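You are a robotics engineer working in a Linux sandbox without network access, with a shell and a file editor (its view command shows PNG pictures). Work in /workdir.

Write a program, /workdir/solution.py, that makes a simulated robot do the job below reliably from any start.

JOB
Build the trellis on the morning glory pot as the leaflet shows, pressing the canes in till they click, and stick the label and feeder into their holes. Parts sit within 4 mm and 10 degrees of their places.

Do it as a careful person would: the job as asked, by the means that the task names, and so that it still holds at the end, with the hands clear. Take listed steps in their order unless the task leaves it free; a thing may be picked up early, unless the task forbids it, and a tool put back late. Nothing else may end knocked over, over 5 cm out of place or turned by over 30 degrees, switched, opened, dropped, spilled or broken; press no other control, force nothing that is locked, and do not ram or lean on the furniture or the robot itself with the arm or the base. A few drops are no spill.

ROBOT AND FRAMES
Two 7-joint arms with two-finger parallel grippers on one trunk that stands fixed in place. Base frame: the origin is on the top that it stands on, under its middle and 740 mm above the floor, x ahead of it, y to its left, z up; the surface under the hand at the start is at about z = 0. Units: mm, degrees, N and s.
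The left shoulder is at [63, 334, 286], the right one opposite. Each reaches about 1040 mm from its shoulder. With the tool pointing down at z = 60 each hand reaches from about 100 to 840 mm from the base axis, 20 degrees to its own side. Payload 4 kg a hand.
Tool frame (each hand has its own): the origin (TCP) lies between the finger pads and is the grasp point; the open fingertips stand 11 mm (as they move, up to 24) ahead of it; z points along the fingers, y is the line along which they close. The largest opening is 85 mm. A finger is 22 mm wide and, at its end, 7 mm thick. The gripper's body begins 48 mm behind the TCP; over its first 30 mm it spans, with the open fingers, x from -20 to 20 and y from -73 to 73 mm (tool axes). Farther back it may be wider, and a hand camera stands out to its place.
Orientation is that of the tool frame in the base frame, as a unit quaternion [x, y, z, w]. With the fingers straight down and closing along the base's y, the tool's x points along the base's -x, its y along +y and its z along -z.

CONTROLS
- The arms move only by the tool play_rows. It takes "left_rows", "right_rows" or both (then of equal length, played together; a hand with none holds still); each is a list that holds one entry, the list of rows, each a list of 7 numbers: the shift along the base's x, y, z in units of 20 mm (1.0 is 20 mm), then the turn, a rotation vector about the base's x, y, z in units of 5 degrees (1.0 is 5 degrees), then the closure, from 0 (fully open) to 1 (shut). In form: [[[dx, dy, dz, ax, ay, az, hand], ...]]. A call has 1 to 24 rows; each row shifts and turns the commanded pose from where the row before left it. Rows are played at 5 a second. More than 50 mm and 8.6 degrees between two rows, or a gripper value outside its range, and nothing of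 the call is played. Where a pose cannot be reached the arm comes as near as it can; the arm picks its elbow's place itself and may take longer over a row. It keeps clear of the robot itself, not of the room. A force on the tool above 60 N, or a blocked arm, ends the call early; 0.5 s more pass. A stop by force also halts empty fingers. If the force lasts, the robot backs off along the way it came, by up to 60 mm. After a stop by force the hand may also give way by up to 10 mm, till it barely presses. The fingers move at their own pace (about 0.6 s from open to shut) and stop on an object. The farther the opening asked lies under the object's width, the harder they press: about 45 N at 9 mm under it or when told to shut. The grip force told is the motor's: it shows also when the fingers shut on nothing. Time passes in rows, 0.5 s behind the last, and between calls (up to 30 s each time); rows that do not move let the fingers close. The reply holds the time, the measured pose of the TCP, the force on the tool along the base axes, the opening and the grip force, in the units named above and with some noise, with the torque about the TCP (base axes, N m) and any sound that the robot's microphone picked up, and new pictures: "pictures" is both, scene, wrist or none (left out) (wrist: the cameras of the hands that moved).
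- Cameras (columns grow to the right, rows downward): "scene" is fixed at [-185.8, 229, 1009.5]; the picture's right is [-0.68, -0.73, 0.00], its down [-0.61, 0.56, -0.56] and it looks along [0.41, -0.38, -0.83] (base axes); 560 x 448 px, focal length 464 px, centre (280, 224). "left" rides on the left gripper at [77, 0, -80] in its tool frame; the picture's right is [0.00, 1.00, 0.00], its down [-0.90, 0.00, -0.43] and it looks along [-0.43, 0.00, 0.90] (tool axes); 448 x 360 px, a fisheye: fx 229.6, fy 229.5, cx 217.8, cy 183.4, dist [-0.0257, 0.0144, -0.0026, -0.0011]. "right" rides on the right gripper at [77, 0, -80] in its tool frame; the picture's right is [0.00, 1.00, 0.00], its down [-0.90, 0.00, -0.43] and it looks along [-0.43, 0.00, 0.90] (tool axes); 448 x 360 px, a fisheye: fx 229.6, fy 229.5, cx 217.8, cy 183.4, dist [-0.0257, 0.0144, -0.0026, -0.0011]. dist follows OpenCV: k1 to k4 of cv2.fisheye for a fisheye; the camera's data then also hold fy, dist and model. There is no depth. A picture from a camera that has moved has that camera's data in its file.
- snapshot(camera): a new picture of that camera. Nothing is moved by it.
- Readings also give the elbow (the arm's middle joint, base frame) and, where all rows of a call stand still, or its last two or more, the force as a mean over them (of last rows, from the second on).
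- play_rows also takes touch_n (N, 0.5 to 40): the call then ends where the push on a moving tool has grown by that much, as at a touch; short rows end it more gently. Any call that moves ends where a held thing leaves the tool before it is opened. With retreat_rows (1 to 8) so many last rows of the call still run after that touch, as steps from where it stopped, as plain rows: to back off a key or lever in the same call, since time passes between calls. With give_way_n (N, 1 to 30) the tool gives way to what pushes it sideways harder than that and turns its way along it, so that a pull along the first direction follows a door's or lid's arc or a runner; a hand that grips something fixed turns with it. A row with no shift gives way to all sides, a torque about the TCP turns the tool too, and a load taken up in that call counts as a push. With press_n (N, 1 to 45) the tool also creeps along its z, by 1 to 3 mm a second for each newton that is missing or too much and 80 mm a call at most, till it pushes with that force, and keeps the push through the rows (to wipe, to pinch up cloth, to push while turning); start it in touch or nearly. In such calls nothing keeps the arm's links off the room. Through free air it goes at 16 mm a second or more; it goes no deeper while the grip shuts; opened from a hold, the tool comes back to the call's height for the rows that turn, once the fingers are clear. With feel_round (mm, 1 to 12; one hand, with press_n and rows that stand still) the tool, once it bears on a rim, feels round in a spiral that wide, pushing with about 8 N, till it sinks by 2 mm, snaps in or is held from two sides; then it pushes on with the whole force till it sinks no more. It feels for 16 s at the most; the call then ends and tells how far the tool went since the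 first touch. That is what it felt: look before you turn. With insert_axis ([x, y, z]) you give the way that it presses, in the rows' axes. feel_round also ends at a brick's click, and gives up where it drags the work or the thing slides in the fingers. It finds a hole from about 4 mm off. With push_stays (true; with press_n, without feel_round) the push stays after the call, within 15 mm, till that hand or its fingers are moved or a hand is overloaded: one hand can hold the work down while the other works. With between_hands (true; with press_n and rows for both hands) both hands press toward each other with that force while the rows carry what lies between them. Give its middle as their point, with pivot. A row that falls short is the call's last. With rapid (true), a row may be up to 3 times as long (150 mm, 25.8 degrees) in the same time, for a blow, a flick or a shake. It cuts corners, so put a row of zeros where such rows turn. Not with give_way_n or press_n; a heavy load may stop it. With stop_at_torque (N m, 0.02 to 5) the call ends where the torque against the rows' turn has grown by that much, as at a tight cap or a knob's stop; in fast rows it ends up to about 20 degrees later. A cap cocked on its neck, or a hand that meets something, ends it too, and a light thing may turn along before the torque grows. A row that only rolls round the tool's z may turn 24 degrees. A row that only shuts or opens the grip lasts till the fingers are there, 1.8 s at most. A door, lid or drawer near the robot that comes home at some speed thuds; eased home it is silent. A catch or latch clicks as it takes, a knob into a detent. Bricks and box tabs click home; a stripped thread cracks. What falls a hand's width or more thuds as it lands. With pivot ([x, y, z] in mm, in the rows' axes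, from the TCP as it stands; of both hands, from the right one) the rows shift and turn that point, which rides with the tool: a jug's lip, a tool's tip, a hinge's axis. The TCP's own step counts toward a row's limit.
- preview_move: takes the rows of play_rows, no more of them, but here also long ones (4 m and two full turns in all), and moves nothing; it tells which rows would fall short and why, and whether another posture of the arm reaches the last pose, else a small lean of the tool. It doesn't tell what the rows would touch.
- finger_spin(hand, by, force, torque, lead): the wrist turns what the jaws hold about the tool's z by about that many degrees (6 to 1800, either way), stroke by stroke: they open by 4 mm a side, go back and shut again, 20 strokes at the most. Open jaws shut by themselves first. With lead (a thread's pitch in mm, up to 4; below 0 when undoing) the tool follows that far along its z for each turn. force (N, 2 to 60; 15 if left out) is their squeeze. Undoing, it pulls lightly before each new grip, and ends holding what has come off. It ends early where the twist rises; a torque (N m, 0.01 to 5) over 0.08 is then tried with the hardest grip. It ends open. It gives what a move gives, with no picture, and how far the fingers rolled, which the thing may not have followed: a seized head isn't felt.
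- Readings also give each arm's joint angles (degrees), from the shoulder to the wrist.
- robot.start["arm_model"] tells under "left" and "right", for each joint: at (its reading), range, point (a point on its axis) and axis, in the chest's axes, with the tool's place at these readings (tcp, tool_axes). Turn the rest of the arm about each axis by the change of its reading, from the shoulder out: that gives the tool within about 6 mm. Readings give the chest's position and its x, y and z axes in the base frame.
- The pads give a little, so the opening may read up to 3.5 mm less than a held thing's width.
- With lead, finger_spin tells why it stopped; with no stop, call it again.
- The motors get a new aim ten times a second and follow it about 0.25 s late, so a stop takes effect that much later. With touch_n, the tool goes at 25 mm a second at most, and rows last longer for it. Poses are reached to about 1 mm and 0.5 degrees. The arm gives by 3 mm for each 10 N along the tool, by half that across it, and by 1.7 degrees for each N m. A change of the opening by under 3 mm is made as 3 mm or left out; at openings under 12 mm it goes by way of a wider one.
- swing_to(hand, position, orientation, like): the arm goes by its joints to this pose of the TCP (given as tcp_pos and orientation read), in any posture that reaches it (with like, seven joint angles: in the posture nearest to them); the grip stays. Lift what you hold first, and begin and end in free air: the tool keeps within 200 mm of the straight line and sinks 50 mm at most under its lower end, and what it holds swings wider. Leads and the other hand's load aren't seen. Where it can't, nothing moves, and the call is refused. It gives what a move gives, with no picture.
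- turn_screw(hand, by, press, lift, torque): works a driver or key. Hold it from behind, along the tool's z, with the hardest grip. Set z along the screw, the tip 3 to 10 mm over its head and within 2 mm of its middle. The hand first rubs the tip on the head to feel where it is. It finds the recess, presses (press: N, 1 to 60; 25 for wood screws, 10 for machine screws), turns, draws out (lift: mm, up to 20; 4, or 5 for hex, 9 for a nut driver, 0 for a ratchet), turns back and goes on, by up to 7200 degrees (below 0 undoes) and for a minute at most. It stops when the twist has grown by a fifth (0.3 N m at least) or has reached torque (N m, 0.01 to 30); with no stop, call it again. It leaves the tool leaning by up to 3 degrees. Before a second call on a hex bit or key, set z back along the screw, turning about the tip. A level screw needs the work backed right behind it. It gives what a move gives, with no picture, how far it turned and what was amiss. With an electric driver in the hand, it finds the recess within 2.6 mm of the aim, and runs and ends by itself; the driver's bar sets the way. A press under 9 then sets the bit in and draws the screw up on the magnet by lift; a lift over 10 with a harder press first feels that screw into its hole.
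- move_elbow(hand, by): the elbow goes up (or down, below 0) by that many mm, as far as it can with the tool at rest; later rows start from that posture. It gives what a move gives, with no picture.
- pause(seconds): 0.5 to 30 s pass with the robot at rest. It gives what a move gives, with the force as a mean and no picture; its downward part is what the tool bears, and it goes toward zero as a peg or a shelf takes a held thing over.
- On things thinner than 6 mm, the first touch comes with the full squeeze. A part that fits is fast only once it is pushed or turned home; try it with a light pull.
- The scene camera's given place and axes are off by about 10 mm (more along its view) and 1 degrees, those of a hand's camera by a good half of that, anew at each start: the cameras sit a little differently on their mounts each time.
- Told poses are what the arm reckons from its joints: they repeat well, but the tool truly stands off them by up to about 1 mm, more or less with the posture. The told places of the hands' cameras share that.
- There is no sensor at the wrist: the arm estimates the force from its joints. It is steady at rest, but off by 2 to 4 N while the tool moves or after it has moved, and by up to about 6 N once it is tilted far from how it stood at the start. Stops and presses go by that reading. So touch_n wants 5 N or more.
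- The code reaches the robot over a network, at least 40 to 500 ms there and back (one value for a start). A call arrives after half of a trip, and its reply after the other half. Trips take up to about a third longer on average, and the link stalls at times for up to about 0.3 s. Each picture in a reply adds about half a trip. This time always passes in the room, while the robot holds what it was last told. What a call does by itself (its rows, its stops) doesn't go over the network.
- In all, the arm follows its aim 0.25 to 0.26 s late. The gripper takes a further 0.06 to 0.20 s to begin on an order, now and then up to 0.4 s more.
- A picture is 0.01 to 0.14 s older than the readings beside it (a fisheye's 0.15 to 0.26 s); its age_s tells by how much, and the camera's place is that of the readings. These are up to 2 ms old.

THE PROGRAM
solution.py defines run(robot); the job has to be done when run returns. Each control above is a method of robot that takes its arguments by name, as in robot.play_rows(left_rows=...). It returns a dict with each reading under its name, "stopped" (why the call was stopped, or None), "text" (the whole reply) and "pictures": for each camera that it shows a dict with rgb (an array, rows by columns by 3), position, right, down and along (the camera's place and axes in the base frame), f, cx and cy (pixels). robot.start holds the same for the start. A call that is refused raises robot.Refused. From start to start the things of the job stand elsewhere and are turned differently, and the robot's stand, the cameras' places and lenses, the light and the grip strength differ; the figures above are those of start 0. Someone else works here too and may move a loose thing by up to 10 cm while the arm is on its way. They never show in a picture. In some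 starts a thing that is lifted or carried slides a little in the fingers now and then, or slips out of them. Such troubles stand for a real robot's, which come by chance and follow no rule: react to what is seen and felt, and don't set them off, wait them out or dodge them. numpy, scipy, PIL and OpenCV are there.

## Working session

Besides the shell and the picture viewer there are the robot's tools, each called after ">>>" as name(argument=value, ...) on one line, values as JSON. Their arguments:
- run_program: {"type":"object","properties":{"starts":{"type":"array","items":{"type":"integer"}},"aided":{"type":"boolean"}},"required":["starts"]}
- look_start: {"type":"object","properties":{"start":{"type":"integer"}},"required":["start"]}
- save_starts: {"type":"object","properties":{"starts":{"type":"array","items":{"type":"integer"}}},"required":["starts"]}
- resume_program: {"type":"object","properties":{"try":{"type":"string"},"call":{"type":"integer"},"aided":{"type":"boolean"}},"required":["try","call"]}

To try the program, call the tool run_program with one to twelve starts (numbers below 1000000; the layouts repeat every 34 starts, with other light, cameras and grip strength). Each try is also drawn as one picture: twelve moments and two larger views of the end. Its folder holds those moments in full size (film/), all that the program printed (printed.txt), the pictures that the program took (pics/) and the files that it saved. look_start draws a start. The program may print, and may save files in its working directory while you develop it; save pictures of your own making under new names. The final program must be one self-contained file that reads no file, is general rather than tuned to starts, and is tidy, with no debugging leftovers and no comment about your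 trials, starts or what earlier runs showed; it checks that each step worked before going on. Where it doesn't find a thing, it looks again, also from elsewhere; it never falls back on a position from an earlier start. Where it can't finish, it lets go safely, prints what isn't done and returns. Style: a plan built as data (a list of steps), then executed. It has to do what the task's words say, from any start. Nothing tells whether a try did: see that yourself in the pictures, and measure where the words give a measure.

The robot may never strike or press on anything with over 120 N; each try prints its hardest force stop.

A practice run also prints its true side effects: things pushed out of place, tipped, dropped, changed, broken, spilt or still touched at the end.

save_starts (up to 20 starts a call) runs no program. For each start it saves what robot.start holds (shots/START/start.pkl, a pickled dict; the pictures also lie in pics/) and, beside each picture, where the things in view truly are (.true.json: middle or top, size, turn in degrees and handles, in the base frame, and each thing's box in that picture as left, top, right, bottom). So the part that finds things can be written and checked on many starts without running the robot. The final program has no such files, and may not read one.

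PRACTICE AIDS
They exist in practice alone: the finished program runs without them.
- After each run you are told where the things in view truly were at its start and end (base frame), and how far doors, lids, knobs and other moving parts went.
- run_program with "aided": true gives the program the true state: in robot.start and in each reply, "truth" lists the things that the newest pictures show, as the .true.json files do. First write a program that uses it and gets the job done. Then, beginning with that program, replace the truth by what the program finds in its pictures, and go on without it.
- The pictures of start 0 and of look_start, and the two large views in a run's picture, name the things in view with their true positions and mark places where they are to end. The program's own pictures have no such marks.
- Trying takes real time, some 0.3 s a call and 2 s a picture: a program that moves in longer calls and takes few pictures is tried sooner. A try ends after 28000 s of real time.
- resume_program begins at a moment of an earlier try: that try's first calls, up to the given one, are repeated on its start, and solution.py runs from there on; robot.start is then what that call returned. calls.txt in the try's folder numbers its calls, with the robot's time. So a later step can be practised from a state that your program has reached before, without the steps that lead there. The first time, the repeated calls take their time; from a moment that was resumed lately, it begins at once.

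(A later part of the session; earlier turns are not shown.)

```bash
cd /workdir; cat src/c_vision.py src/d_find.py
```

```text
# ---------------------------------------------------------------- the parts

SOCKET_RING, RIM_TOP, SOIL_TOP = 94.0, 115.0, 100.5
LABEL_HOLE, FEEDER_HOLE = (-42.0, 20.0, SOIL_TOP), (-24.0, -36.0, SOIL_TOP)
CANE_LENGTH, CANE_RADIUS, CANE_SHOULDER, CANE_COLLAR, TIP_RADIUS = 275.0, 5.0, 255.0, 136.0, 3.0
LABEL_STAKE, LABEL_LENGTH, FEEDER_SPIKE, FEEDER_LENGTH, FEEDER_RADIUS = 54.0, 89.0, 40.0, 112.0, 11.0
HOOPS, HOOP_HEIGHT = ("yellow", "red"), 12.0
CORNERS = (45, 135, 225, 315)
SOCKET_FLOOR = 85.0
CANE_TOP = SOCKET_FLOOR + CANE_LENGTH


def corner(angle, height):
    """Where a socket, a cane or a hoop's eye lies, from the pot's or hoop's middle."""
    return SOCKET_RING * direction(angle, 0) + height * Z


# An outline is a list of (colour channel, samples). A sample is a point on an edge, the edge's
# direction there, and the direction toward the side where the channel is brighter.

def arc(centre, radius, count, bright_side, start=0, end=360):
    out = direction(start + (end - start) * (np.arange(count) + 0.5) / count, np.zeros(count)).T
    return np.stack([centre + radius * out, np.cross(Z, out), bright_side * out], 1)


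def line(a, b, count, bright_side):
    points = a + (b - a) * (np.arange(count)[:, None] + 0.5) / count
    return np.stack([points, np.tile(unit(b - a), (count, 1)), np.tile(bright_side, (count, 1))], 1)


def rectangle(centre, half_x, half_y, bright_side):
    return np.vstack([line(centre + s * u - 0.7 * v, centre + s * u + 0.7 * v, 4, bright_side * s * unit(u))
                      for u, v in ((half_x * X, half_y * Y), (half_y * Y, half_x * X)) for s in (1, -1)])


def rod_sides(low, high, radius, count, eye):
    toward, lean = unit(eye * [1, 1, 0]), min(radius / np.hypot(*eye[:2]), 0.9)
    sides = [s * np.sqrt(1 - lean ** 2) * np.cross(Z, toward) + lean * toward for s in (1, -1)]
    return np.vstack([line(radius * s + low * Z, radius * s + high * Z, count, -s) for s in sides])


def rod_end(height, outward, radius, rounding, eye):
    """The silhouette of a rod's rounded end."""
    centre = (height - outward * rounding) * Z
    sight = unit(eye - centre)
    middle = heading(sight) + (180 if sight[2] * outward > 0 else 0)
    edge = arc(centre, radius - rounding, 7, 1, middle - 25, middle + 25)
    normal = unit(np.cross(edge[:, 1], sight))
    normal *= np.sign(normal @ (outward * Z + 0.5 * direction(middle, 0)))[:, None]
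    return np.stack([edge[:, 0] + rounding * normal, edge[:, 1], -normal], 1)


def pot_outline(_eye):
    blue = [arc(RIM_TOP * Z, 77.5, 40, 1)]
    for a in CORNERS:
        blue += [arc(RIM_TOP * Z, 84.7, 8, -1, a + 15, a + 75), arc(corner(a, RIM_TOP), 5.5, 14, 1),
                 arc(corner(a, RIM_TOP), 10.5, 12, -1, a - 120, a + 120)]
    white = [rectangle(LABEL_HOLE, 2, 6.5, 1), rectangle(LABEL_HOLE, 5.5, 10, -1),
             rectangle(FEEDER_HOLE, 4.2, 4.2, 1), rectangle(FEEDER_HOLE, 7.8, 7.8, -1)]
    return [("blue", np.vstack(blue)), ("white", np.vstack(white))]


def hoop_top():
    edges = []
    for a in CORNERS:
        edges += [arc(HOOP_HEIGHT * Z, r, 8, side, a + 12, a + 78) for r, side in ((91.4, 1), (96.6, -1))]
        edges += [arc(corner(a, HOOP_HEIGHT), 10.4, 6, -1, b - 60, b + 60) for b in (a, a + 180)]
    return np.vstack(edges)


def eye_holes(radius, count):
    return np.vstack([arc(corner(a, HOOP_HEIGHT), radius, count, 1) for a in CORNERS])


def yellow_outline(_eye):
    return [("yellow", np.vstack([hoop_top(), eye_holes(6.4, 12)]))]


def red_outline(eye):
    edges = hoop_top()
    edges[((eye - edges[:, 0]) * edges[:, 2]).sum(1) < 0, 0, 2] = 0
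    holes = eye_holes(3.6, 8)
    return [("red", edges), ("light", holes[np.linalg.norm(holes[:, 0] - eye, axis=1) < 230])]


def cane_top(eye):
    return np.vstack([rod_sides(CANE_SHOULDER - 50, CANE_SHOULDER - 3, CANE_RADIUS, 7, eye),
                      rod_sides(CANE_SHOULDER + 4, CANE_LENGTH - 4, TIP_RADIUS, 6, eye)])


def cane_outline(eye):
    return [("green", np.vstack([rod_end(0, -1, CANE_RADIUS, 1.5, eye), rod_sides(3, 30, CANE_RADIUS, 8, eye),
                                 rod_sides(30, CANE_COLLAR - 10, CANE_RADIUS, 12, eye),
                                 rod_sides(CANE_COLLAR - 3, CANE_COLLAR - 1, 8, 2, eye),
                                 rod_sides(CANE_COLLAR + 6, CANE_SHOULDER - 50, CANE_RADIUS, 8, eye),
                                 cane_top(eye), rod_end(CANE_LENGTH, 1, TIP_RADIUS, 2.9, eye)]))]


def tips_outline(eye):
    """The sides of the four standing canes near their tips, in the pot's frame."""
    feet = [corner(a, SOCKET_FLOOR) for a in CORNERS]
    return [("green", np.vstack([cane_top(eye - foot) + [foot, 0 * Z, 0 * Z] for foot in feet]))]


def feeder_outline(eye):
    body = [rod_sides(FEEDER_SPIKE + 6, FEEDER_LENGTH - 6, FEEDER_RADIUS, 14, eye),
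            rod_end(FEEDER_LENGTH, 1, FEEDER_RADIUS, 5, eye), rod_end(FEEDER_SPIKE, -1, FEEDER_RADIUS, 5, eye)]
    return [("green", np.vstack(body)), ("white", np.vstack([rod_sides(2, 28, 4, 8, eye), rod_end(0, -1, 4, 1, eye)]))]


def box_silhouette(centre, half, eye):
    edges = []
    for k, s, t in itertools.product(range(3), (1, -1), (1, -1)):
        along, u, v = np.roll(np.eye(3), k, 0) * [[1], [s], [t]]
        middle = centre + (u + v) * half
        if ((eye - middle) @ u > 0) != ((eye - middle) @ v > 0):
            reach = 0.9 * along * half
            edges.append(line(middle - reach, middle + reach, int(along @ half / 2) + 1, -unit(u + v)))
    return np.vstack(edges)


def label_outline(eye):
    plate = box_silhouette((LABEL_STAKE + LABEL_LENGTH) / 2 * Z, (1.5, 25, (LABEL_LENGTH - LABEL_STAKE) / 2), eye)
    edges = np.vstack([plate, box_silhouette(LABEL_STAKE / 2 * Z, (1.5, 6, LABEL_STAKE / 2), eye)])
    joint = (np.abs(edges[:, 0, 1]) < 7) & (np.abs(edges[:, 0, 2] - LABEL_STAKE) < 1)
    return [("white", edges[~joint])]


def leaflet_outline(_eye):
    foot, rise = -96 * X, 80 * X + 160 * Z
    sides = [line(foot + s * 210 * Y, foot + s * 210 * Y + rise, 12, -s * Y) for s in (1, -1)]
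    return [("paper", np.vstack([line(foot - 210 * Y, foot + 210 * Y, 36, unit(rise))] + sides))]


OUTLINES = {"pot": pot_outline, "yellow": yellow_outline, "red": red_outline, "tips": tips_outline,
            "cane": cane_outline, "feeder": feeder_outline, "label": label_outline, "leaflet": leaflet_outline}


# ---------------------------------------------------------------- pictures

WOOD = np.float32([170, 135, 95])
CHANNELS = {"blue": lambda r, g, b: b - 0.5 * r,
            "green": lambda r, g, b: 1.5 * (g - 0.6 * r - 0.4 * b),
            "yellow": lambda r, g, b: 0.5 * (r + g) - 0.7 * b,
            "red": lambda r, g, b: 1.5 * (r - 1.26 * g),
            "light": lambda r, g, b: r,
            "paper": lambda r, g, b: 250 * np.clip(b / (r + 1), 0.55, 0.75),
            "white": lambda r, g, b: 2 * np.minimum(np.minimum(r, g), b) - np.maximum(np.maximum(r, g), b)}


class Camera:
    """A hand camera: how it sits on its mount, and its colour balance."""

    def __init__(self):
        self.mount, self.gain, self.calibrated = np.eye(4), np.ones(3, np.float32), False

    def balance(self, rgb):
        """The picture with the table's wood brought to a standard colour."""
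        hue, saturation, value = cv2.split(cv2.cvtColor(rgb, cv2.COLOR_RGB2HSV))
        wood = (hue > 9) & (hue < 23) & (saturation > 70) & (saturation < 160) & (value > 60)
        if wood.mean() > 0.12:
            self.gain = WOOD / np.median(rgb[wood], 0).astype(np.float32)
        return rgb * self.gain


class View:
    """One picture of a fisheye hand camera. Balls (centres, radii) hide what lies behind them."""

    def __init__(self, picture, camera, balls):
        self.lens, self.camera, self.rgb = picture, camera, camera.balance(picture["rgb"])
        axes = np.column_stack([picture["right"], picture["down"], picture["along"]])
        self.told = frame(picture["position"], Rotation.from_matrix(axes).as_matrix())
        self.layers, self.depth = {}, np.zeros(self.rgb.shape[:2], np.float32)
        cv2.circle(self.depth, (int(picture["cx"]), int(picture["cy"])), int(picture["f"]), 1e4, -1)
        self.depth[:5], self.depth[-5:], self.depth[:, :5], self.depth[:, -5:] = 0, 0, 0, 0
        self.depth = self.behind(*balls).depth

    @property
    def pose(self):
        return self.told @ self.camera.mount

    def behind(self, centres, radii):
        """The same view with more of it hidden."""
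        local = carry(inverse(self.pose), centres)
        far, cover = np.linalg.norm(local, axis=1), np.full_like(self.depth, 1e4)
        for i, pixel in sorted(enumerate(self.project(centres)), key=lambda item: radii[item[0]] - far[item[0]]):
            if local[i, 2] > max(0.2 * far[i], radii[i]):
                size = self.lens["f"] * np.arcsin(radii[i] / far[i])
                cv2.circle(cover, pixel.astype(int).tolist(), int(size) + 1, far[i] - radii[i], -1)
        view = copy.copy(self)
        view.depth = np.minimum(self.depth, cover)
        return view

    def project(self, points):
        lens, p = self.lens, carry(inverse(self.pose), points)
        across = np.hypot(p[..., 0], p[..., 1]) + 1e-9
        angle = np.minimum(np.arctan2(across, p[..., 2]), 1.4)
        scale = angle * np.polyval(np.r_[lens["dist"][::-1], 1], angle ** 2) / across
        return p[..., :2] * scale[..., None] * [lens["f"], lens["fy"]] + [lens["cx"], lens["cy"]]

    def shows(self, points, pixels):
        u, v = np.moveaxis(np.clip(pixels, 0, np.array(self.depth.shape[::-1]) - 1).astype(int), -1, 0)
        return np.linalg.norm(points - self.pose[:3, 3], axis=-1) < self.depth[v, u]

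    def sample(self, name, pixels):
        if name not in self.layers:
            self.layers[name] = cv2.GaussianBlur(CHANNELS[name](*cv2.split(self.rgb)), (0, 0), 0.6)
        return cv2.remap(self.layers[name], pixels.astype(np.float32), None, cv2.INTER_CUBIC,
                         borderMode=cv2.BORDER_REPLICATE)


# ---------------------------------------------------------------- fitting outlines to pictures

@dataclass
class Guess:
    """A thing's pose, and how far it may be off along and about its own axes.

    A fit counts the edge samples that agree (votes), and their share in each view, the best first.
    """
    kind: str
    pose: np.ndarray
    doubt: tuple
    hidden_below: float = -np.inf
    shares: tuple = (0.0,)
    votes: int = 0

    @property
    def support(self):
        """The share that two views reach, if there are two."""
        return self.shares[:2][-1]


def edges_in_view(view, guess):
    """For each channel: the outline's points in the thing's frame, their pixels and normals."""
    found = []
    for channel, edge in OUTLINES[guess.kind](carry(inverse(guess.pose), view.pose[:3, 3])):
        edge = edge[carry(guess.pose, edge[:, 0])[:, 2] > guess.hidden_below]
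        pixels, along, toward = (view.project(carry(guess.pose, edge[:, 0] + 0.1 * d))
                                 for d in (0, edge[:, 1], edge[:, 2]))
        normals = unit(along - pixels)[:, ::-1] * [1, -1]
        normals *= np.sign(((toward - pixels) * normals).sum(1))[:, None]
        seen = view.shows(carry(guess.pose, edge[:, 0]), pixels)
        if seen.any():
            found.append((channel, edge[seen, 0], pixels[seen], normals[seen]))
    return found


def best_shift(view, edges, reach):
    """The shift in the picture that lays an outline on the strongest edges."""
    shifts = np.mgrid[-reach:reach + 1, -reach:reach + 1].reshape(2, -1).T
    score = -0.3 * np.hypot(*shifts.T)
    for channel, _, pixels, normals in edges:
        bright, dark = (view.sample(channel, (pixels + s * normals)[:, None] + shifts) for s in (1, -1))
        score += np.clip(bright - dark, -25, 25).sum(0)
    return shifts[np.argmax(score)]


def find_edges(view, channel, pixels, normals, reach):
    """How far along its normal each edge really lies, and how clear it is (0 to 1)."""
    steps = np.arange(-reach - 1, reach + 1.01, 0.25)
    profile = view.sample(channel, pixels[:, None] + steps[:, None] * normals[:, None])
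    rise, steps = profile[:, 6:] - profile[:, :-6], steps[3:-3]
    peak = np.argmax(rise, 1)
    inner = np.clip(peak, 1, len(steps) - 2)
    a, b, c = (rise[np.arange(len(rise)), inner + k] for k in (-1, 0, 1))
    offset = steps[inner] + 0.25 * np.clip(0.5 * (a - c) / np.minimum(a - 2 * b + c, -1e-6), -1, 1)
    return offset, (peak == inner) * np.clip((b - 6) / 12, 0, 1)


def fit(views, guesses, search=8, calibrate=False, stray=0.4):
    """Moves the guesses, and with calibrate the camera's mount, until outlines and pictures agree.

    Further unknowns: how much thinner each thing looks (pixels) and how far each camera strays (mm).
    """
    doubt = np.r_[np.concatenate([(*g.doubt, 0.15) for g in guesses]), np.full(3 * len(views), stray),
                  np.array([6, 6, 8, 1, 1, 1]) * calibrate]
    prior, total = 1 / np.maximum(doubt, 1e-4) ** 2, np.zeros(len(doubt))
    for stage, reach in enumerate((3, 4, 3, 2, 1.5, 1.5)):
        parts = [(np.zeros((0, len(doubt))), [], [], np.zeros((0, 2)))]
        for (i, view), (j, guess) in itertools.product(enumerate(views), enumerate(guesses)):
            own = 7 * len(guesses) + 3 * i + np.arange(3)
            pose = frame(total[own]) @ guess.pose
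            edges = edges_in_view(view, replace(guess, pose=pose))
            start = best_shift(view, edges, search) if stage == 0 else np.zeros(2)
            for channel, points, pixels, normals in edges:
                offset, weight = find_edges(view, channel, pixels + start, normals, reach)
                world = carry(pose, points)
                slope = np.stack([((view.project(world + 0.05 * d) - pixels) * normals).sum(1) * 20
                                  for d in (X, Y, Z)], 1)
                row = np.zeros((len(points), len(doubt)))
                row[:, own], row[:, 7 * j + 6] = slope, 1
                for place, where, sign in ((slice(7 * j, 7 * j + 6), pose, 1), (slice(-6, None), view.pose, -1)):
                    local = slope @ where[:3, :3]
                    row[:, place] = sign * np.hstack([local, np.radians(np.cross(carry(inverse(where), world), local))])
                parts.append((row, offset + normals @ start - total[7 * j + 6], weight, np.tile((i, j), (len(row), 1))))
        rows, misses, weights, owners = map(np.concatenate, zip(*parts))
        step = np.zeros(len(doubt))
        for scale in (20, 8, 4, 2, 1, 1) if stage == 0 else (1.5, 1, 0.6, 0.5):
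            weighted = rows.T * 2 * weights / (1 + ((misses - rows @ step) / scale) ** 2)
            step = np.linalg.solve(weighted @ rows + np.diag(prior), weighted @ misses - prior * total)
        total += step
        for j, guess in enumerate(guesses):
            guess.pose = guess.pose @ nudge(step[7 * j:7 * j + 6])
        if calibrate:
            views[0].camera.mount = views[0].camera.mount @ nudge(step[-6:])
    agree = (weights > 0.3) & (np.abs(misses - rows @ step) < 1.1)
    for j, guess in enumerate(guesses):
        by_view = [agree[(owners == (i, j)).all(1)] for i in range(len(views))]
        true_to_size = abs(total[7 * j + 6]) < 0.9
        guess.shares = sorted((true_to_size * seen.sum() / max(len(seen), 15) for seen in by_view), reverse=True)
        guess.votes = sum(seen.sum() for seen in by_view)
    return guesses


# ---------------------------------------------------------------- finding things on the table

MAP_STEP, MAP_REACH, NEARBY = 3.0, 600.0, 150.0
BLOCK_FLOOR, REST_HEIGHT = 6.0, 16.5
LENGTH = {"cane": CANE_LENGTH, "feeder": FEEDER_LENGTH, "label": LABEL_LENGTH}


def propped(width, slope):
    """Tilts a thing that is that wide along x about its middle, and keeps its low end on the table."""
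    return shift(z=width / 2 * abs(np.sin(np.radians(slope)))) @ turn(Y, slope)


def lying(kind, height, slope=0):
    """A long part on its side: its x points up."""
    return raised(propped(LENGTH[kind], slope), height) @ turn(Y, -90) @ shift(z=-LENGTH[kind] / 2)


# For each kind: how it rests as supplied, the turns to try that at, and how it may rest after a fall.
FALLEN_HOOP = [propped(2 * SOCKET_RING, slope) for slope in (5, 12, 20, 30, 40)]
RESTING = {"pot": (np.eye(4), range(0, 360, 3), []),
           "leaflet": (np.eye(4), range(-45, 45), []),
           "yellow": (np.eye(4), range(0, 90, 2), FALLEN_HOOP),
           "red": (np.eye(4), range(0, 90, 2), FALLEN_HOOP),
           "cane": (lying("cane", REST_HEIGHT), range(0, 360, 2),
                    [lying("cane", 7, slope) for slope in (0, 8, -8, 18, -18, 30, -30)]),
           "feeder": (shift(z=BLOCK_FLOOR), range(0, 360, 8),
                      [lying("feeder", FEEDER_RADIUS, slope) for slope in (0, 22, -22)]),
           "label": (shift(z=BLOCK_FLOOR), range(0, 360, 6),
                     [lying("label", 1.5, slope) for slope in (0, 25, -25, 40, -40)] + [lying("label", 37.5)])}
LEAST_VOTES = {"pot": 110, "leaflet": 26, "yellow": 80, "red": 65, "cane": 62, "feeder": 28, "label": 28}


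def middle(kind, pose):
    return carry(pose, LENGTH.get(kind, 0) / 2 * Z)


def at_rest(kind, pose, height_doubt=1.0, tilt_doubt=0.5):
    """A guess for a thing that rests somewhere near that pose."""
    up = np.abs(pose[2, :3]) > 0.7
    in_block = kind in LENGTH and up[2] and pose[2, 3] < 30
    return Guess(kind, pose, (*np.where(up, height_doubt, 15), *np.where(up, 8, tilt_doubt)),
                 37 if in_block else -np.inf)


def sweep(view, kind, resting, turns, count, near=None):
    """The places and turns at which the resting thing's outline meets the most edges."""
    centre, reach = (view.pose[:3, 3], MAP_REACH) if near is None else (near, NEARBY + LENGTH.get(kind, 200) / 2)
    offsets = np.arange(-reach, reach, MAP_STEP)
    ground = np.stack(np.meshgrid(centre[0] + offsets, centre[1] + offsets, [0.0], indexing="ij"), -1)[:, :, 0]
    maps, pairs, margin = {}, [], 90

    def map_of(channel, level):
        if (channel, level) not in maps:
            points = ground + level * MAP_STEP * Z
            pixels = view.project(points)
            values, seen = view.sample(channel, pixels), view.shows(points, pixels)
            plain = CHANNELS[channel](*WOOD)
            maps[channel, level] = np.pad(np.where(seen, values - plain, 0), margin).astype(np.int16)
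        return maps[channel, level]

    standing = kind in LENGTH and resting[2, 2] > 0.7
    eye = carry(inverse(resting), (-300 * standing, 0, 400))
    for channel, edge in OUTLINES[kind](eye):
        edge = edge[carry(resting, edge[:, 0])[:, 2] > at_rest(kind, resting).hidden_below]
        pairs += [(channel, carry(resting, [point + 2.5 * toward, point - 2.5 * toward]))
                  for point, _, toward in edge[::1 + len(edge) // 60]]
    best, best_yaw = np.full(ground.shape[:2], -1, np.int16), np.zeros(ground.shape[:2])
    for yaw in turns:
        score, spin = np.zeros_like(best), turn(Z, yaw)
        for channel, pair in pairs:
            bright, dark = (map_of(channel, k)[margin + i:, margin + j:][:len(best), :len(best)]
                            for i, j, k in np.round(carry(spin, pair) / MAP_STEP).astype(int))
            score += cv2.min(cv2.max(cv2.subtract(bright, dark), -20), 20)
        best_yaw[score > best], best = yaw, np.maximum(best, score)
    poses = []
    for _ in range(count):
        i, j = np.unravel_index(np.argmax(best), best.shape)
        poses.append(frame(ground[i, j]) @ turn(Z, best_yaw[i, j]) @ resting)
        along = poses[-1][1::-1, 2] * LENGTH.get(kind, 0) / MAP_STEP
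        cv2.line(best, *(np.int32((j, i) + s * along).tolist() for s in (1, -1)), -1, 18)
    return poses


def look_alikes(kind, pose):
    """Poses that are easily taken for this one."""
    if kind == "pot":
        return [pose @ turn(Z, a) for a in (0, 90, 180, 270)]
    if kind in HOOPS and pose[2, 2] < 0.999:
        return [pose @ turn(Z, a) for a in range(0, 90, 6)]
    if kind == "cane":
        return [pose, pose @ shift(z=CANE_LENGTH) @ turn(X, 180)]
    return [pose]


def refine(views, kind, pose, search, *doubts):
    """The best fit of a thing that rests near that pose."""
    guesses = [fit(views, [at_rest(kind, alike, *doubts)], search)[0] for alike in look_alikes(kind, pose)]
    return max(guesses, key=lambda guess: guess.votes)


def is_clear(view, guess, share):
    """Whether enough of the outline is seen. Any thin line would pass for a label seen from its edge."""
    sight = unit(view.pose[:3, 3] - middle(guess.kind, guess.pose))
    edgewise = guess.kind == "label" and abs(sight @ guess.pose[:3, 0]) < 0.15
    return guess.support > share and guess.votes >= LEAST_VOTES[guess.kind] and not edgewise


def find(views, kind, near=None, fallen=False):
    """The pose of the clearest thing of that kind, or None."""
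    supplied, turns, after_fall = RESTING[kind]
    guesses = [(view, refine([view], kind, pose, 2, 1 if view.camera.calibrated else 6))
               for view in views for pose in sweep(view, kind, supplied, turns, 4, near)]
    clear = [guess for view, guess in guesses if is_clear(view, guess, 0.75)]
    if fallen and not any(guess.support > 0.9 for guess in clear):
        for view, resting in itertools.product(views, after_fall):
            for pose in sweep(view, kind, resting, range(0, 360, 3), 2, near):
                guess, = fit([view], [refine([view], kind, pose, 3, 10, 8)], 0)
                clear += [guess] if is_clear(view, guess, 0.8) else []
    return max(clear, key=lambda guess: guess.votes * guess.support ** 2).pose if clear else None


def table_edges(views):
    """The table's far and right edge, as far as bare wood is seen to reach."""
    xs, ys = np.arange(100, 1100, 5.0), np.arange(-1500, 700, 5.0)
    ground = np.stack(np.meshgrid(xs, ys, [0.0], indexing="ij"), -1)[:, :, 0]
    wood = np.zeros(ground.shape[:2], bool)
    for view in views:
        pixels = view.project(ground)
        rgb = cv2.remap(cv2.blur(view.rgb, (3, 3)), pixels.astype(np.float32), None, cv2.INTER_LINEAR) / WOOD
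        near = np.linalg.norm(ground - view.pose[:3, 3], axis=2) < 2 * view.pose[2, 3]
        wood |= near & view.shows(ground, pixels) & (rgb[..., 2] < 1.06 * rgb[..., 0]) & (rgb[..., 0] > 0.4)
    _, labels, stats, _ = cv2.connectedComponentsWithStats(cv2.morphologyEx(np.uint8(wood), cv2.MORPH_OPEN, np.ones((5, 5))))
    table = labels == 1 + np.argmax(stats[1:, cv2.CC_STAT_AREA])
    return xs[table.sum(1) > 20].max(), ys[table.sum(0) > 20].min()
```

```bash
cd /workdir; cat src/e_hand.py src/f_cell.py
```

```text
# ---------------------------------------------------------------- driving one hand

FULL_OPENING, TOUCH, STEER_GAIN = 85.0, 8.0, 0.7


def play_together(steps_of, **feel):
    """Plays steps (mm and degrees) for each hand. Only calls that feel their way may be stopped."""
    rows = {hand.name + "_rows": [[[*map(float, step / [20, 20, 20, 5, 5, 5]), hand.closure] for step in steps]]
            for hand, steps in steps_of.items()}
    reply = next(iter(steps_of)).call("play_rows", **rows, **feel)
    for hand, steps in steps_of.items():
        hand.aim = hand.pose if reply["stopped"] else reduce(stepped, steps, hand.aim)
    if reply["stopped"] and (not feel or "left the tool" in reply["stopped"]):
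        raise Trouble(reply["stopped"])
    return reply


class Hand:
    """One arm with its gripper and camera."""

    def __init__(self, robot, name, readings):
        self.robot, self.name, self.readings, self.camera = robot, name, readings, Camera()
        chest = frame(readings["chest position"], np.array(readings["chest axes"]).T)
        self.arm = Arm(readings["arm_model"][name], chest)
        self.aim, self.closure = self.pose, float(np.clip(1 - self.width / FULL_OPENING, 0, 1))
        self.load, self.grasp = None, None      # name of the held part; tool pose in its frame
        self.span, self.source = 0.0, None      # the part's width between the fingers; where it was taken from
        self.planned, self.parked = [], False   # poses it is about to pass; whether it is out of the way
        self.free_height, self.clicks = 0.0, 0  # where it came down from; clicks heard so far

    @property
    def pose(self):
        axes = Rotation.from_quat(self.readings[self.name + "_orientation"]).as_matrix()
        return frame(self.readings[self.name + "_tcp_pos"], axes)

    @property
    def joints(self):
        return np.array(self.readings[self.name + "_joint angles"], float)

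    @property
    def width(self):
        return self.readings[self.name + "_grip_width"]

    @property
    def force(self):
        return np.array(self.readings[self.name + "_contact_force"], float)

    @property
    def holds(self):
        return max(self.span - 3.5, 1.2) < self.width < self.span + 4

    def call(self, control, **arguments):
        try:
            reply = getattr(self.robot, control)(**arguments)
        except self.robot.Refused as refusal:
            raise NoWay(f"{control} was refused: {refusal}") from refusal
        self.readings.update({key: value for key, value in reply.items() if key != "pictures"})
        self.clicks += "snap" in reply["text"].partition("heard:")[2]
        return reply

    def play(self, steps, **feel):
        return play_together({self: steps}, **feel)

    def line(self, goal, pace=25.0, **feel):
        """Moves straight to a pose, by about pace mm a row."""
        way = step_between(self.aim, goal)
        count = int(max(np.linalg.norm(way[:3]) / pace, np.linalg.norm(way[3:]) / 5)) + 1
        for done in range(0, count, 24):
            reply = self.play([way / count] * min(24, count - done), **feel)
            if reply["stopped"]:
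                break
        return reply

    def feel_to(self, goal, pace=5.0):
        """Moves straight until a light touch. Returns how far the goal still is."""
        self.line(goal, pace, touch_n=TOUCH)
        return apart(self.pose, goal)[0]

    def steer(self, goal, count):
        """Sinks to a pose in short steps, each of which makes up for how far the last one strayed."""
        rise = max(self.pose[2, 3] - goal[2, 3], 0)
        for height, drop in zip(np.linspace(rise, 0, count + 1), np.full(count, rise / count)):
            stray = step_between(self.pose, raised(goal, height))
            self.play([STEER_GAIN * stray - drop * np.eye(6)[2]])

    def swing(self, postures):
        """Turns the joints through the postures, in stages short enough to stay on that path."""
        for start, goal in zip([self.joints] + postures, postures):
            count = int((np.abs(goal - start) * JOINT_WEIGHT).max() // 30) + 1
            for q in np.linspace(start, goal, count + 1)[1:]:
                self.swing_stage(q)

    def swing_stage(self, q, halvings=2):
        pose = self.arm.chain(q[None])[0][0]
        try:
            reply = self.call("swing_to", hand=self.name, position=pose[:3, 3].tolist(), like=q.tolist(),
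                              orientation=Rotation.from_matrix(pose[:3, :3]).as_quat().tolist())
        except NoWay:
            if halvings:
                for part in ((self.joints + q) / 2, q):
                    self.swing_stage(part, halvings - 1)
            else:
                self.line(pose)
            return
        self.aim = self.pose if reply["stopped"] else pose
        if reply["stopped"]:
            raise Trouble(f"the {self.name} arm was stopped: {reply['stopped']}")

    def open_to(self, width):
        self.closure = float(np.clip(1 - width / FULL_OPENING, 0, 1))
        return self.play([np.zeros(6)])

    def check_grip(self):
        if not self.holds:
            raise Trouble(f"the {self.load} is not between the fingers")

    def rest(self, seconds=0.5):
        return self.call("pause", seconds=seconds)

    def balls(self, hand_balls):
        """Balls that cover the arm as it stands and wherever it is about to go."""
        postures = [self.joints[None]]
        for pose in self.planned:
            postures.append(self.arm.follow(postures[-1], pose[None], 4)[0])
        centres, radii = self.arm.balls(np.vstack(postures), hand_balls)
        return np.vstack([*centres, self.arm.shoulder]), np.r_[np.tile(radii, len(postures)), 72]

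    def silhouette(self):
        centres, radii = self.arm.balls(self.joints[None], gripper_balls(self.width))
        return centres[0], radii


# ---------------------------------------------------------------- the work place

CAMERA_IN_TOOL = frame((77, 0, -80), Rotation.from_matrix(
    np.column_stack([Y, (-0.9026, 0, -0.4306), (-0.4306, 0, 0.9026)])).as_matrix())
ABOVE_ALL, ABOVE_SMALL_PARTS, ABOVE_FLAT_PARTS = 280.0, 125.0, 35.0


def kind_of(name):
    return name.split()[0]


def viewpoint(target, distance, azimuth, elevation, upside_down):
    """The tool pose from which the camera sees the target a little above its fingers."""
    sight = -direction(azimuth, elevation)
    right = direction(azimuth + (90 if upside_down else -90), 0)
    camera = frame(target - distance * sight, np.column_stack([right, np.cross(sight, right), sight]))
    return camera @ turn(X, -9) @ inverse(CAMERA_IN_TOOL)


def sameness(way, target, views, spread):
    """A cost for looking at the target from a direction that differs by less than the spread from earlier ones."""
    angles = np.array([angle_between(way, view.pose[:3, 3] - target) for view in views])
    return 1.5 * np.maximum(spread - np.minimum(angles, 180 - angles), 0).sum()


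def body_balls(kind, pose):
    """Balls (x, y, z, radius) that cover a thing."""
    if kind in HOOPS:
        balls = [(*corner(a, 6), 10) for a in range(0, 360, 9)]
    else:
        balls = {"pot": [(0, 0, 62, 82), (22, 0, 165, 48)],
                 "leaflet": [(z / 2 - 71, y, z - 5, 36) for y in range(-180, 181, 45) for z in range(30, 265, 45)],
                 "label": [(0, 0, z, 8) for z in (6, 20, 34, 48)] + [(0, y, 72, 18) for y in (-12, 12)],
                 "feeder": [(0, 0, z, 6) for z in (5, 17, 29)] + [(0, 0, z, 13) for z in (50, 67, 84, 101)],
                 "cane": [(0, 0, z, 8) for z in np.linspace(6, CANE_LENGTH - 6, 22)]}[kind]
    balls = np.array(balls, float)
    return np.column_stack([carry(pose, balls[:, :3]), balls[:, 3]])


def blocks_of(kind, pose):
    """Upright obstacles that cover a thing."""
    if kind == "pot":
        return ([block(pose, RIM_TOP, radius=85), block(pose @ shift(19, -3), 152, (14, 31), 12),
                 block(pose @ shift(23, 4.5) @ turn(Z, 27), 180, (33, 12), 7), block(pose @ shift(25, 1), 212, (7, 18), 12)]
                + [block(pose @ frame(corner(a, 0)), RIM_TOP, radius=11) for a in CORNERS])
    if kind == "leaflet":
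        return [block(pose @ shift(near / 2), top, ((200 - near) / 2, 215))
                for near, top in ((0, 30), (15, 70), (35, 130), (65, 200), (100, 275))]
    if kind == "holder":
        return [block(pose, 36, (22, 60))]
    if kind in HOOPS:
        pieces = [pose @ frame(corner(a, 6)) @ turn(Z, a) for a in range(0, 360, 45)]
        return [block(piece, piece[2, 3] + 10 + 38 * abs(piece[2, 1]), (0, 30), 10) for piece in pieces]
    if kind == "label" and pose[2, 2] > 0.9:
        return [block(pose, pose[2, 3] + LABEL_LENGTH, (0, 24), 2)]
    foot, head = carry(pose, [0 * Z, LENGTH[kind] * Z])
    radius = {"cane": 6, "feeder": 12, "label": 25}[kind]
    top = max(foot[2], head[2]) + min(radius, 12) * np.hypot(*pose[:2, 2])
    return [block(frame((foot + head) / 2) @ turn(Z, heading(head - foot)), top,
                  (np.hypot(*(head - foot)[:2]) / 2, 0), radius)]


class Cell:
    """Both hands and what is known of the things round them."""

    def __init__(self, robot):
        readings = {key: value for key, value in robot.start.items() if key != "pictures"}
        self.hands = [Hand(robot, name, readings) for name in ("left", "right")]
        self.things, self.seats = {}, {}    # poses: in the base frame; of fitted parts, in the pot's frame
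        self.first_views = [self.view_of(hand, robot.start["pictures"][hand.name]) for hand in self.hands]
        self.floor, self.walls, self.pot_astray = ABOVE_ALL, None, False
        self.measure_table(self.first_views)

    def measure_table(self, views):
        far, right = table_edges(views)
        self.walls = (far, right - 10)

    def set_pot(self, pose):
        self.things["pot"] = pose = shift(*pose[:2, 3]) @ turn(Z, heading(pose[:2, 0]))
        self.things.update({name: pose @ seat for name, seat in self.seats.items()})
        self.pot_astray = False

    def set_holder(self):
        """The block that holds label and feeder lies between them."""
        label, feeder = self.things["label"], self.things["feeder"]
        if label[2, 2] > 0.9 and abs(apart(label, feeder)[0] - 62) < 10:
            self.things["holder"] = frame((label + feeder)[:3, 3] / 2, label[:3, :3])

    def other(self, hand):
        return self.hands[hand is self.hands[0]]

    def by_distance(self, point):
        return sorted(self.hands, key=lambda hand: np.linalg.norm(hand.arm.shoulder - point))

    # ------------------------------------------------ moving

    @staticmethod
    def loaded_balls(hand):
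        balls = gripper_balls(hand.width)
        return np.vstack([balls, body_balls(kind_of(hand.load), inverse(hand.grasp))]) if hand.load else balls

    def blocks(self, hand, ignore=()):
        mast = [block(np.eye(4), 1200, radius=45), block(np.eye(4), 80, (90, 30), 5),
                block(frame(self.other(hand).arm.shoulder), 350, radius=52)]
        away = [*ignore, *(h.load for h in self.hands)]
        return mast + [b for name, pose in self.things.items() if name not in away for b in blocks_of(kind_of(name), pose)]

    def space(self, hand):
        """What the hand and its load must avoid on the way."""
        other = self.other(hand)
        return Space(hand.arm, self.loaded_balls(hand), self.blocks(hand), self.walls, self.floor,
                     other.balls(self.loaded_balls(other)))

    def work_space(self, hand, opening, part, watched=False):
        """What the hand must avoid while it handles the part, the other arm being parked or about to watch."""
        shoulder = self.other(hand).arm.shoulder
        other_arm, room = (shoulder + np.outer(range(0, 450, 60), Z), np.full(8, 78)), None
        if watched:
            pot = self.things["pot"][:3, 3]
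            room = np.linspace(pot + 200 * unit(shoulder - pot) + 200 * Z, shoulder + 300 * Z, 5)
        return Space(hand.arm, gripper_balls(opening), self.blocks(hand, [part]), self.walls, -2.0, other_arm, room)

    def travel(self, hand, ranked):
        """Swings to the first posture of a well ranked way that it finds a path to; returns its option."""
        space, goals = self.space(hand), []
        for way in ranked:
            if len(goals) < 30 and all(np.abs(way[2] - goal[2]).max() > 10 + len(goals) for goal in goals):
                goals += [way] if min(space.clearance(way[2][None])) > -3 else []
        postures, costs = np.array([goal[2] for goal in goals]), np.array([goal[0] for goal in goals])
        route = next(filter(None, (goals and space.route(hand.joints, postures, costs, margin) for margin in SWING_MARGINS)), None)
        if route is None:
            raise NoWay(f"the {hand.name} hand has no free way")
        _, which, posture = goals[route[0]]
        if np.abs(posture - hand.joints).max() > 0.5:
            hand.parked = False
            hand.free_height = 0.0
            hand.swing(route[1])
        hand.free_height = hand.aim[2, 3]
        return which

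    def park(self, hand):
        """Takes the hand up and to its own side, away from the work."""
        if not hand.parked:
            side, above_base = np.sign(hand.arm.shoulder[1]), hand.arm.shoulder * [1, 1, 0] + 540 * Z
            options = [(0.3 * abs(azimuth - 60), [frame(above_base) @ turn(Z, side * azimuth) @ shift(330) @ turn(Y, 145) @ turn(Z, roll)])
                       for azimuth in range(-15, 76, 15) for roll in range(0, 360, 45)]
            self.travel(hand, self.space(hand).rank(options, hand.joints, 12))
            hand.parked = True

    # ------------------------------------------------ looking

    def view_of(self, hand, picture):
        return View(picture, hand.camera, map(np.concatenate, zip(*(h.silhouette() for h in self.hands))))

    def look(self, hand):
        hand.rest()
        return self.view_of(hand, hand.call("snapshot", camera=hand.name)["pictures"][hand.name])

    def past_known(self, view):
        """The view without what the leaflet, the pot and the fitted parts hide."""
        balls = [body_balls(kind_of(name), self.things[name]) for name in ("leaflet", "pot", *self.seats) if name in self.things]
        return view.behind(np.vstack(balls)[:, :3], np.vstack(balls)[:, 3]) if balls else view

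    def look_at(self, hand, target, distances, elevations, sights=(), dislike=lambda way: 0, seen=None):
        """A picture of the target; the first distance and elevation are liked best.

        The first of the sights must be in free view, the others should be; the thing named seen hides nothing.
        """
        space, options = self.space(hand), []
        hiding, other_arm = replace(space, blocks=self.blocks(hand, [seen]), floor=-50), self.other(hand).silhouette()
        steps = np.r_[np.arange(14.0, 60, 5), np.arange(60.0, 450, 15)][:, None]
        for distance, elevation, azimuth in itertools.product(distances, elevations, range(0, 360, 15)):
            way = direction(azimuth, elevation)
            cost = 0.1 * abs(distance - distances[0]) + 0.4 * abs(elevation - elevations[0]) + dislike(way)
            for number, sight in enumerate(sights):
                ray = sight + np.minimum(steps, distance - 30) * unit(target + distance * way - sight)
                if min(hiding.gaps(ray).min(), ball_gap(ray, np.zeros(len(ray)), *other_arm)) < 1:
                    cost += 25 if number else np.inf
            if np.isfinite(cost):
                options += [(cost + 3 * flip, [viewpoint(target, distance, azimuth, elevation, flip)]) for flip in (0, 1)]
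        self.travel(hand, space.rank(options, hand.joints, 15) if options else [])
        return self.look(hand)

    def look_round(self, hand, target, count, spread, *wishes, earlier=()):
        """Pictures of the target from directions that differ, also from those of earlier ones."""
        views = []
        for _ in range(count):
            views.append(self.look_at(hand, target, *wishes, dislike=lambda way: sameness(way, target, [*earlier, *views], spread)))
        return views

    def look_with_either(self, target, *wishes):
        for hand in self.by_distance(target):
            with suppress(NoWay):
                if not hand.load:
                    self.park(self.other(hand))
                    return self.look_at(hand, target, *wishes)
        raise NoWay("no hand can get a view")

    def spot(self, name, views, near=None, fallen=False):
        """Notes where the thing is if the views show it."""
        kind = kind_of(name)
        found = find(views if kind in ("pot", "leaflet") else list(map(self.past_known, views)), kind, near, fallen)
        if found is not None and kind == "pot":
            self.set_pot(found)
        elif found is not None:
            self.things[name] = found
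        return found is not None

    def search(self, name, near, fallen=False):
        """Looks over the table, place by place, until the thing is found."""
        places = [np.array([x, y, 0.0]) for x in (250, self.walls[0] - 180) for y in np.arange(self.walls[1] + 220, 600, 280)]
        for place in [near * [1, 1, 0]] + sorted(places, key=lambda place: np.linalg.norm(place - near)):
            with suppress(NoWay):
                if self.spot(name, [self.look_with_either(place, (420, 500, 580), (70, 80, 55))], fallen=fallen):
                    return
        raise Trouble(f"the {name} is not to be seen")

    def calibrate(self, hand):
        """Finds how the hand's camera sits on its mount, from pictures all round the pot."""
        self.park(self.other(hand))
        views = self.look_round(hand, carry(self.things["pot"], 110 * Z), 4, 50, (220, 260, 310, 380), (60, 75, 45, 35))
        pot, = fit(views, [Guess("pot", self.things["pot"], (20, 20, 0.3, 0, 0, 10))], 16, calibrate=True)
        if min(pot.shares) < 0.6:
            hand.camera.mount = np.eye(4)
            self.spot("pot", views[-1:])
            raise Trouble(f"the {hand.name} camera's pictures of the pot don't agree")
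        hand.camera.calibrated = True
        self.set_pot(pot.pose)
        return views
```

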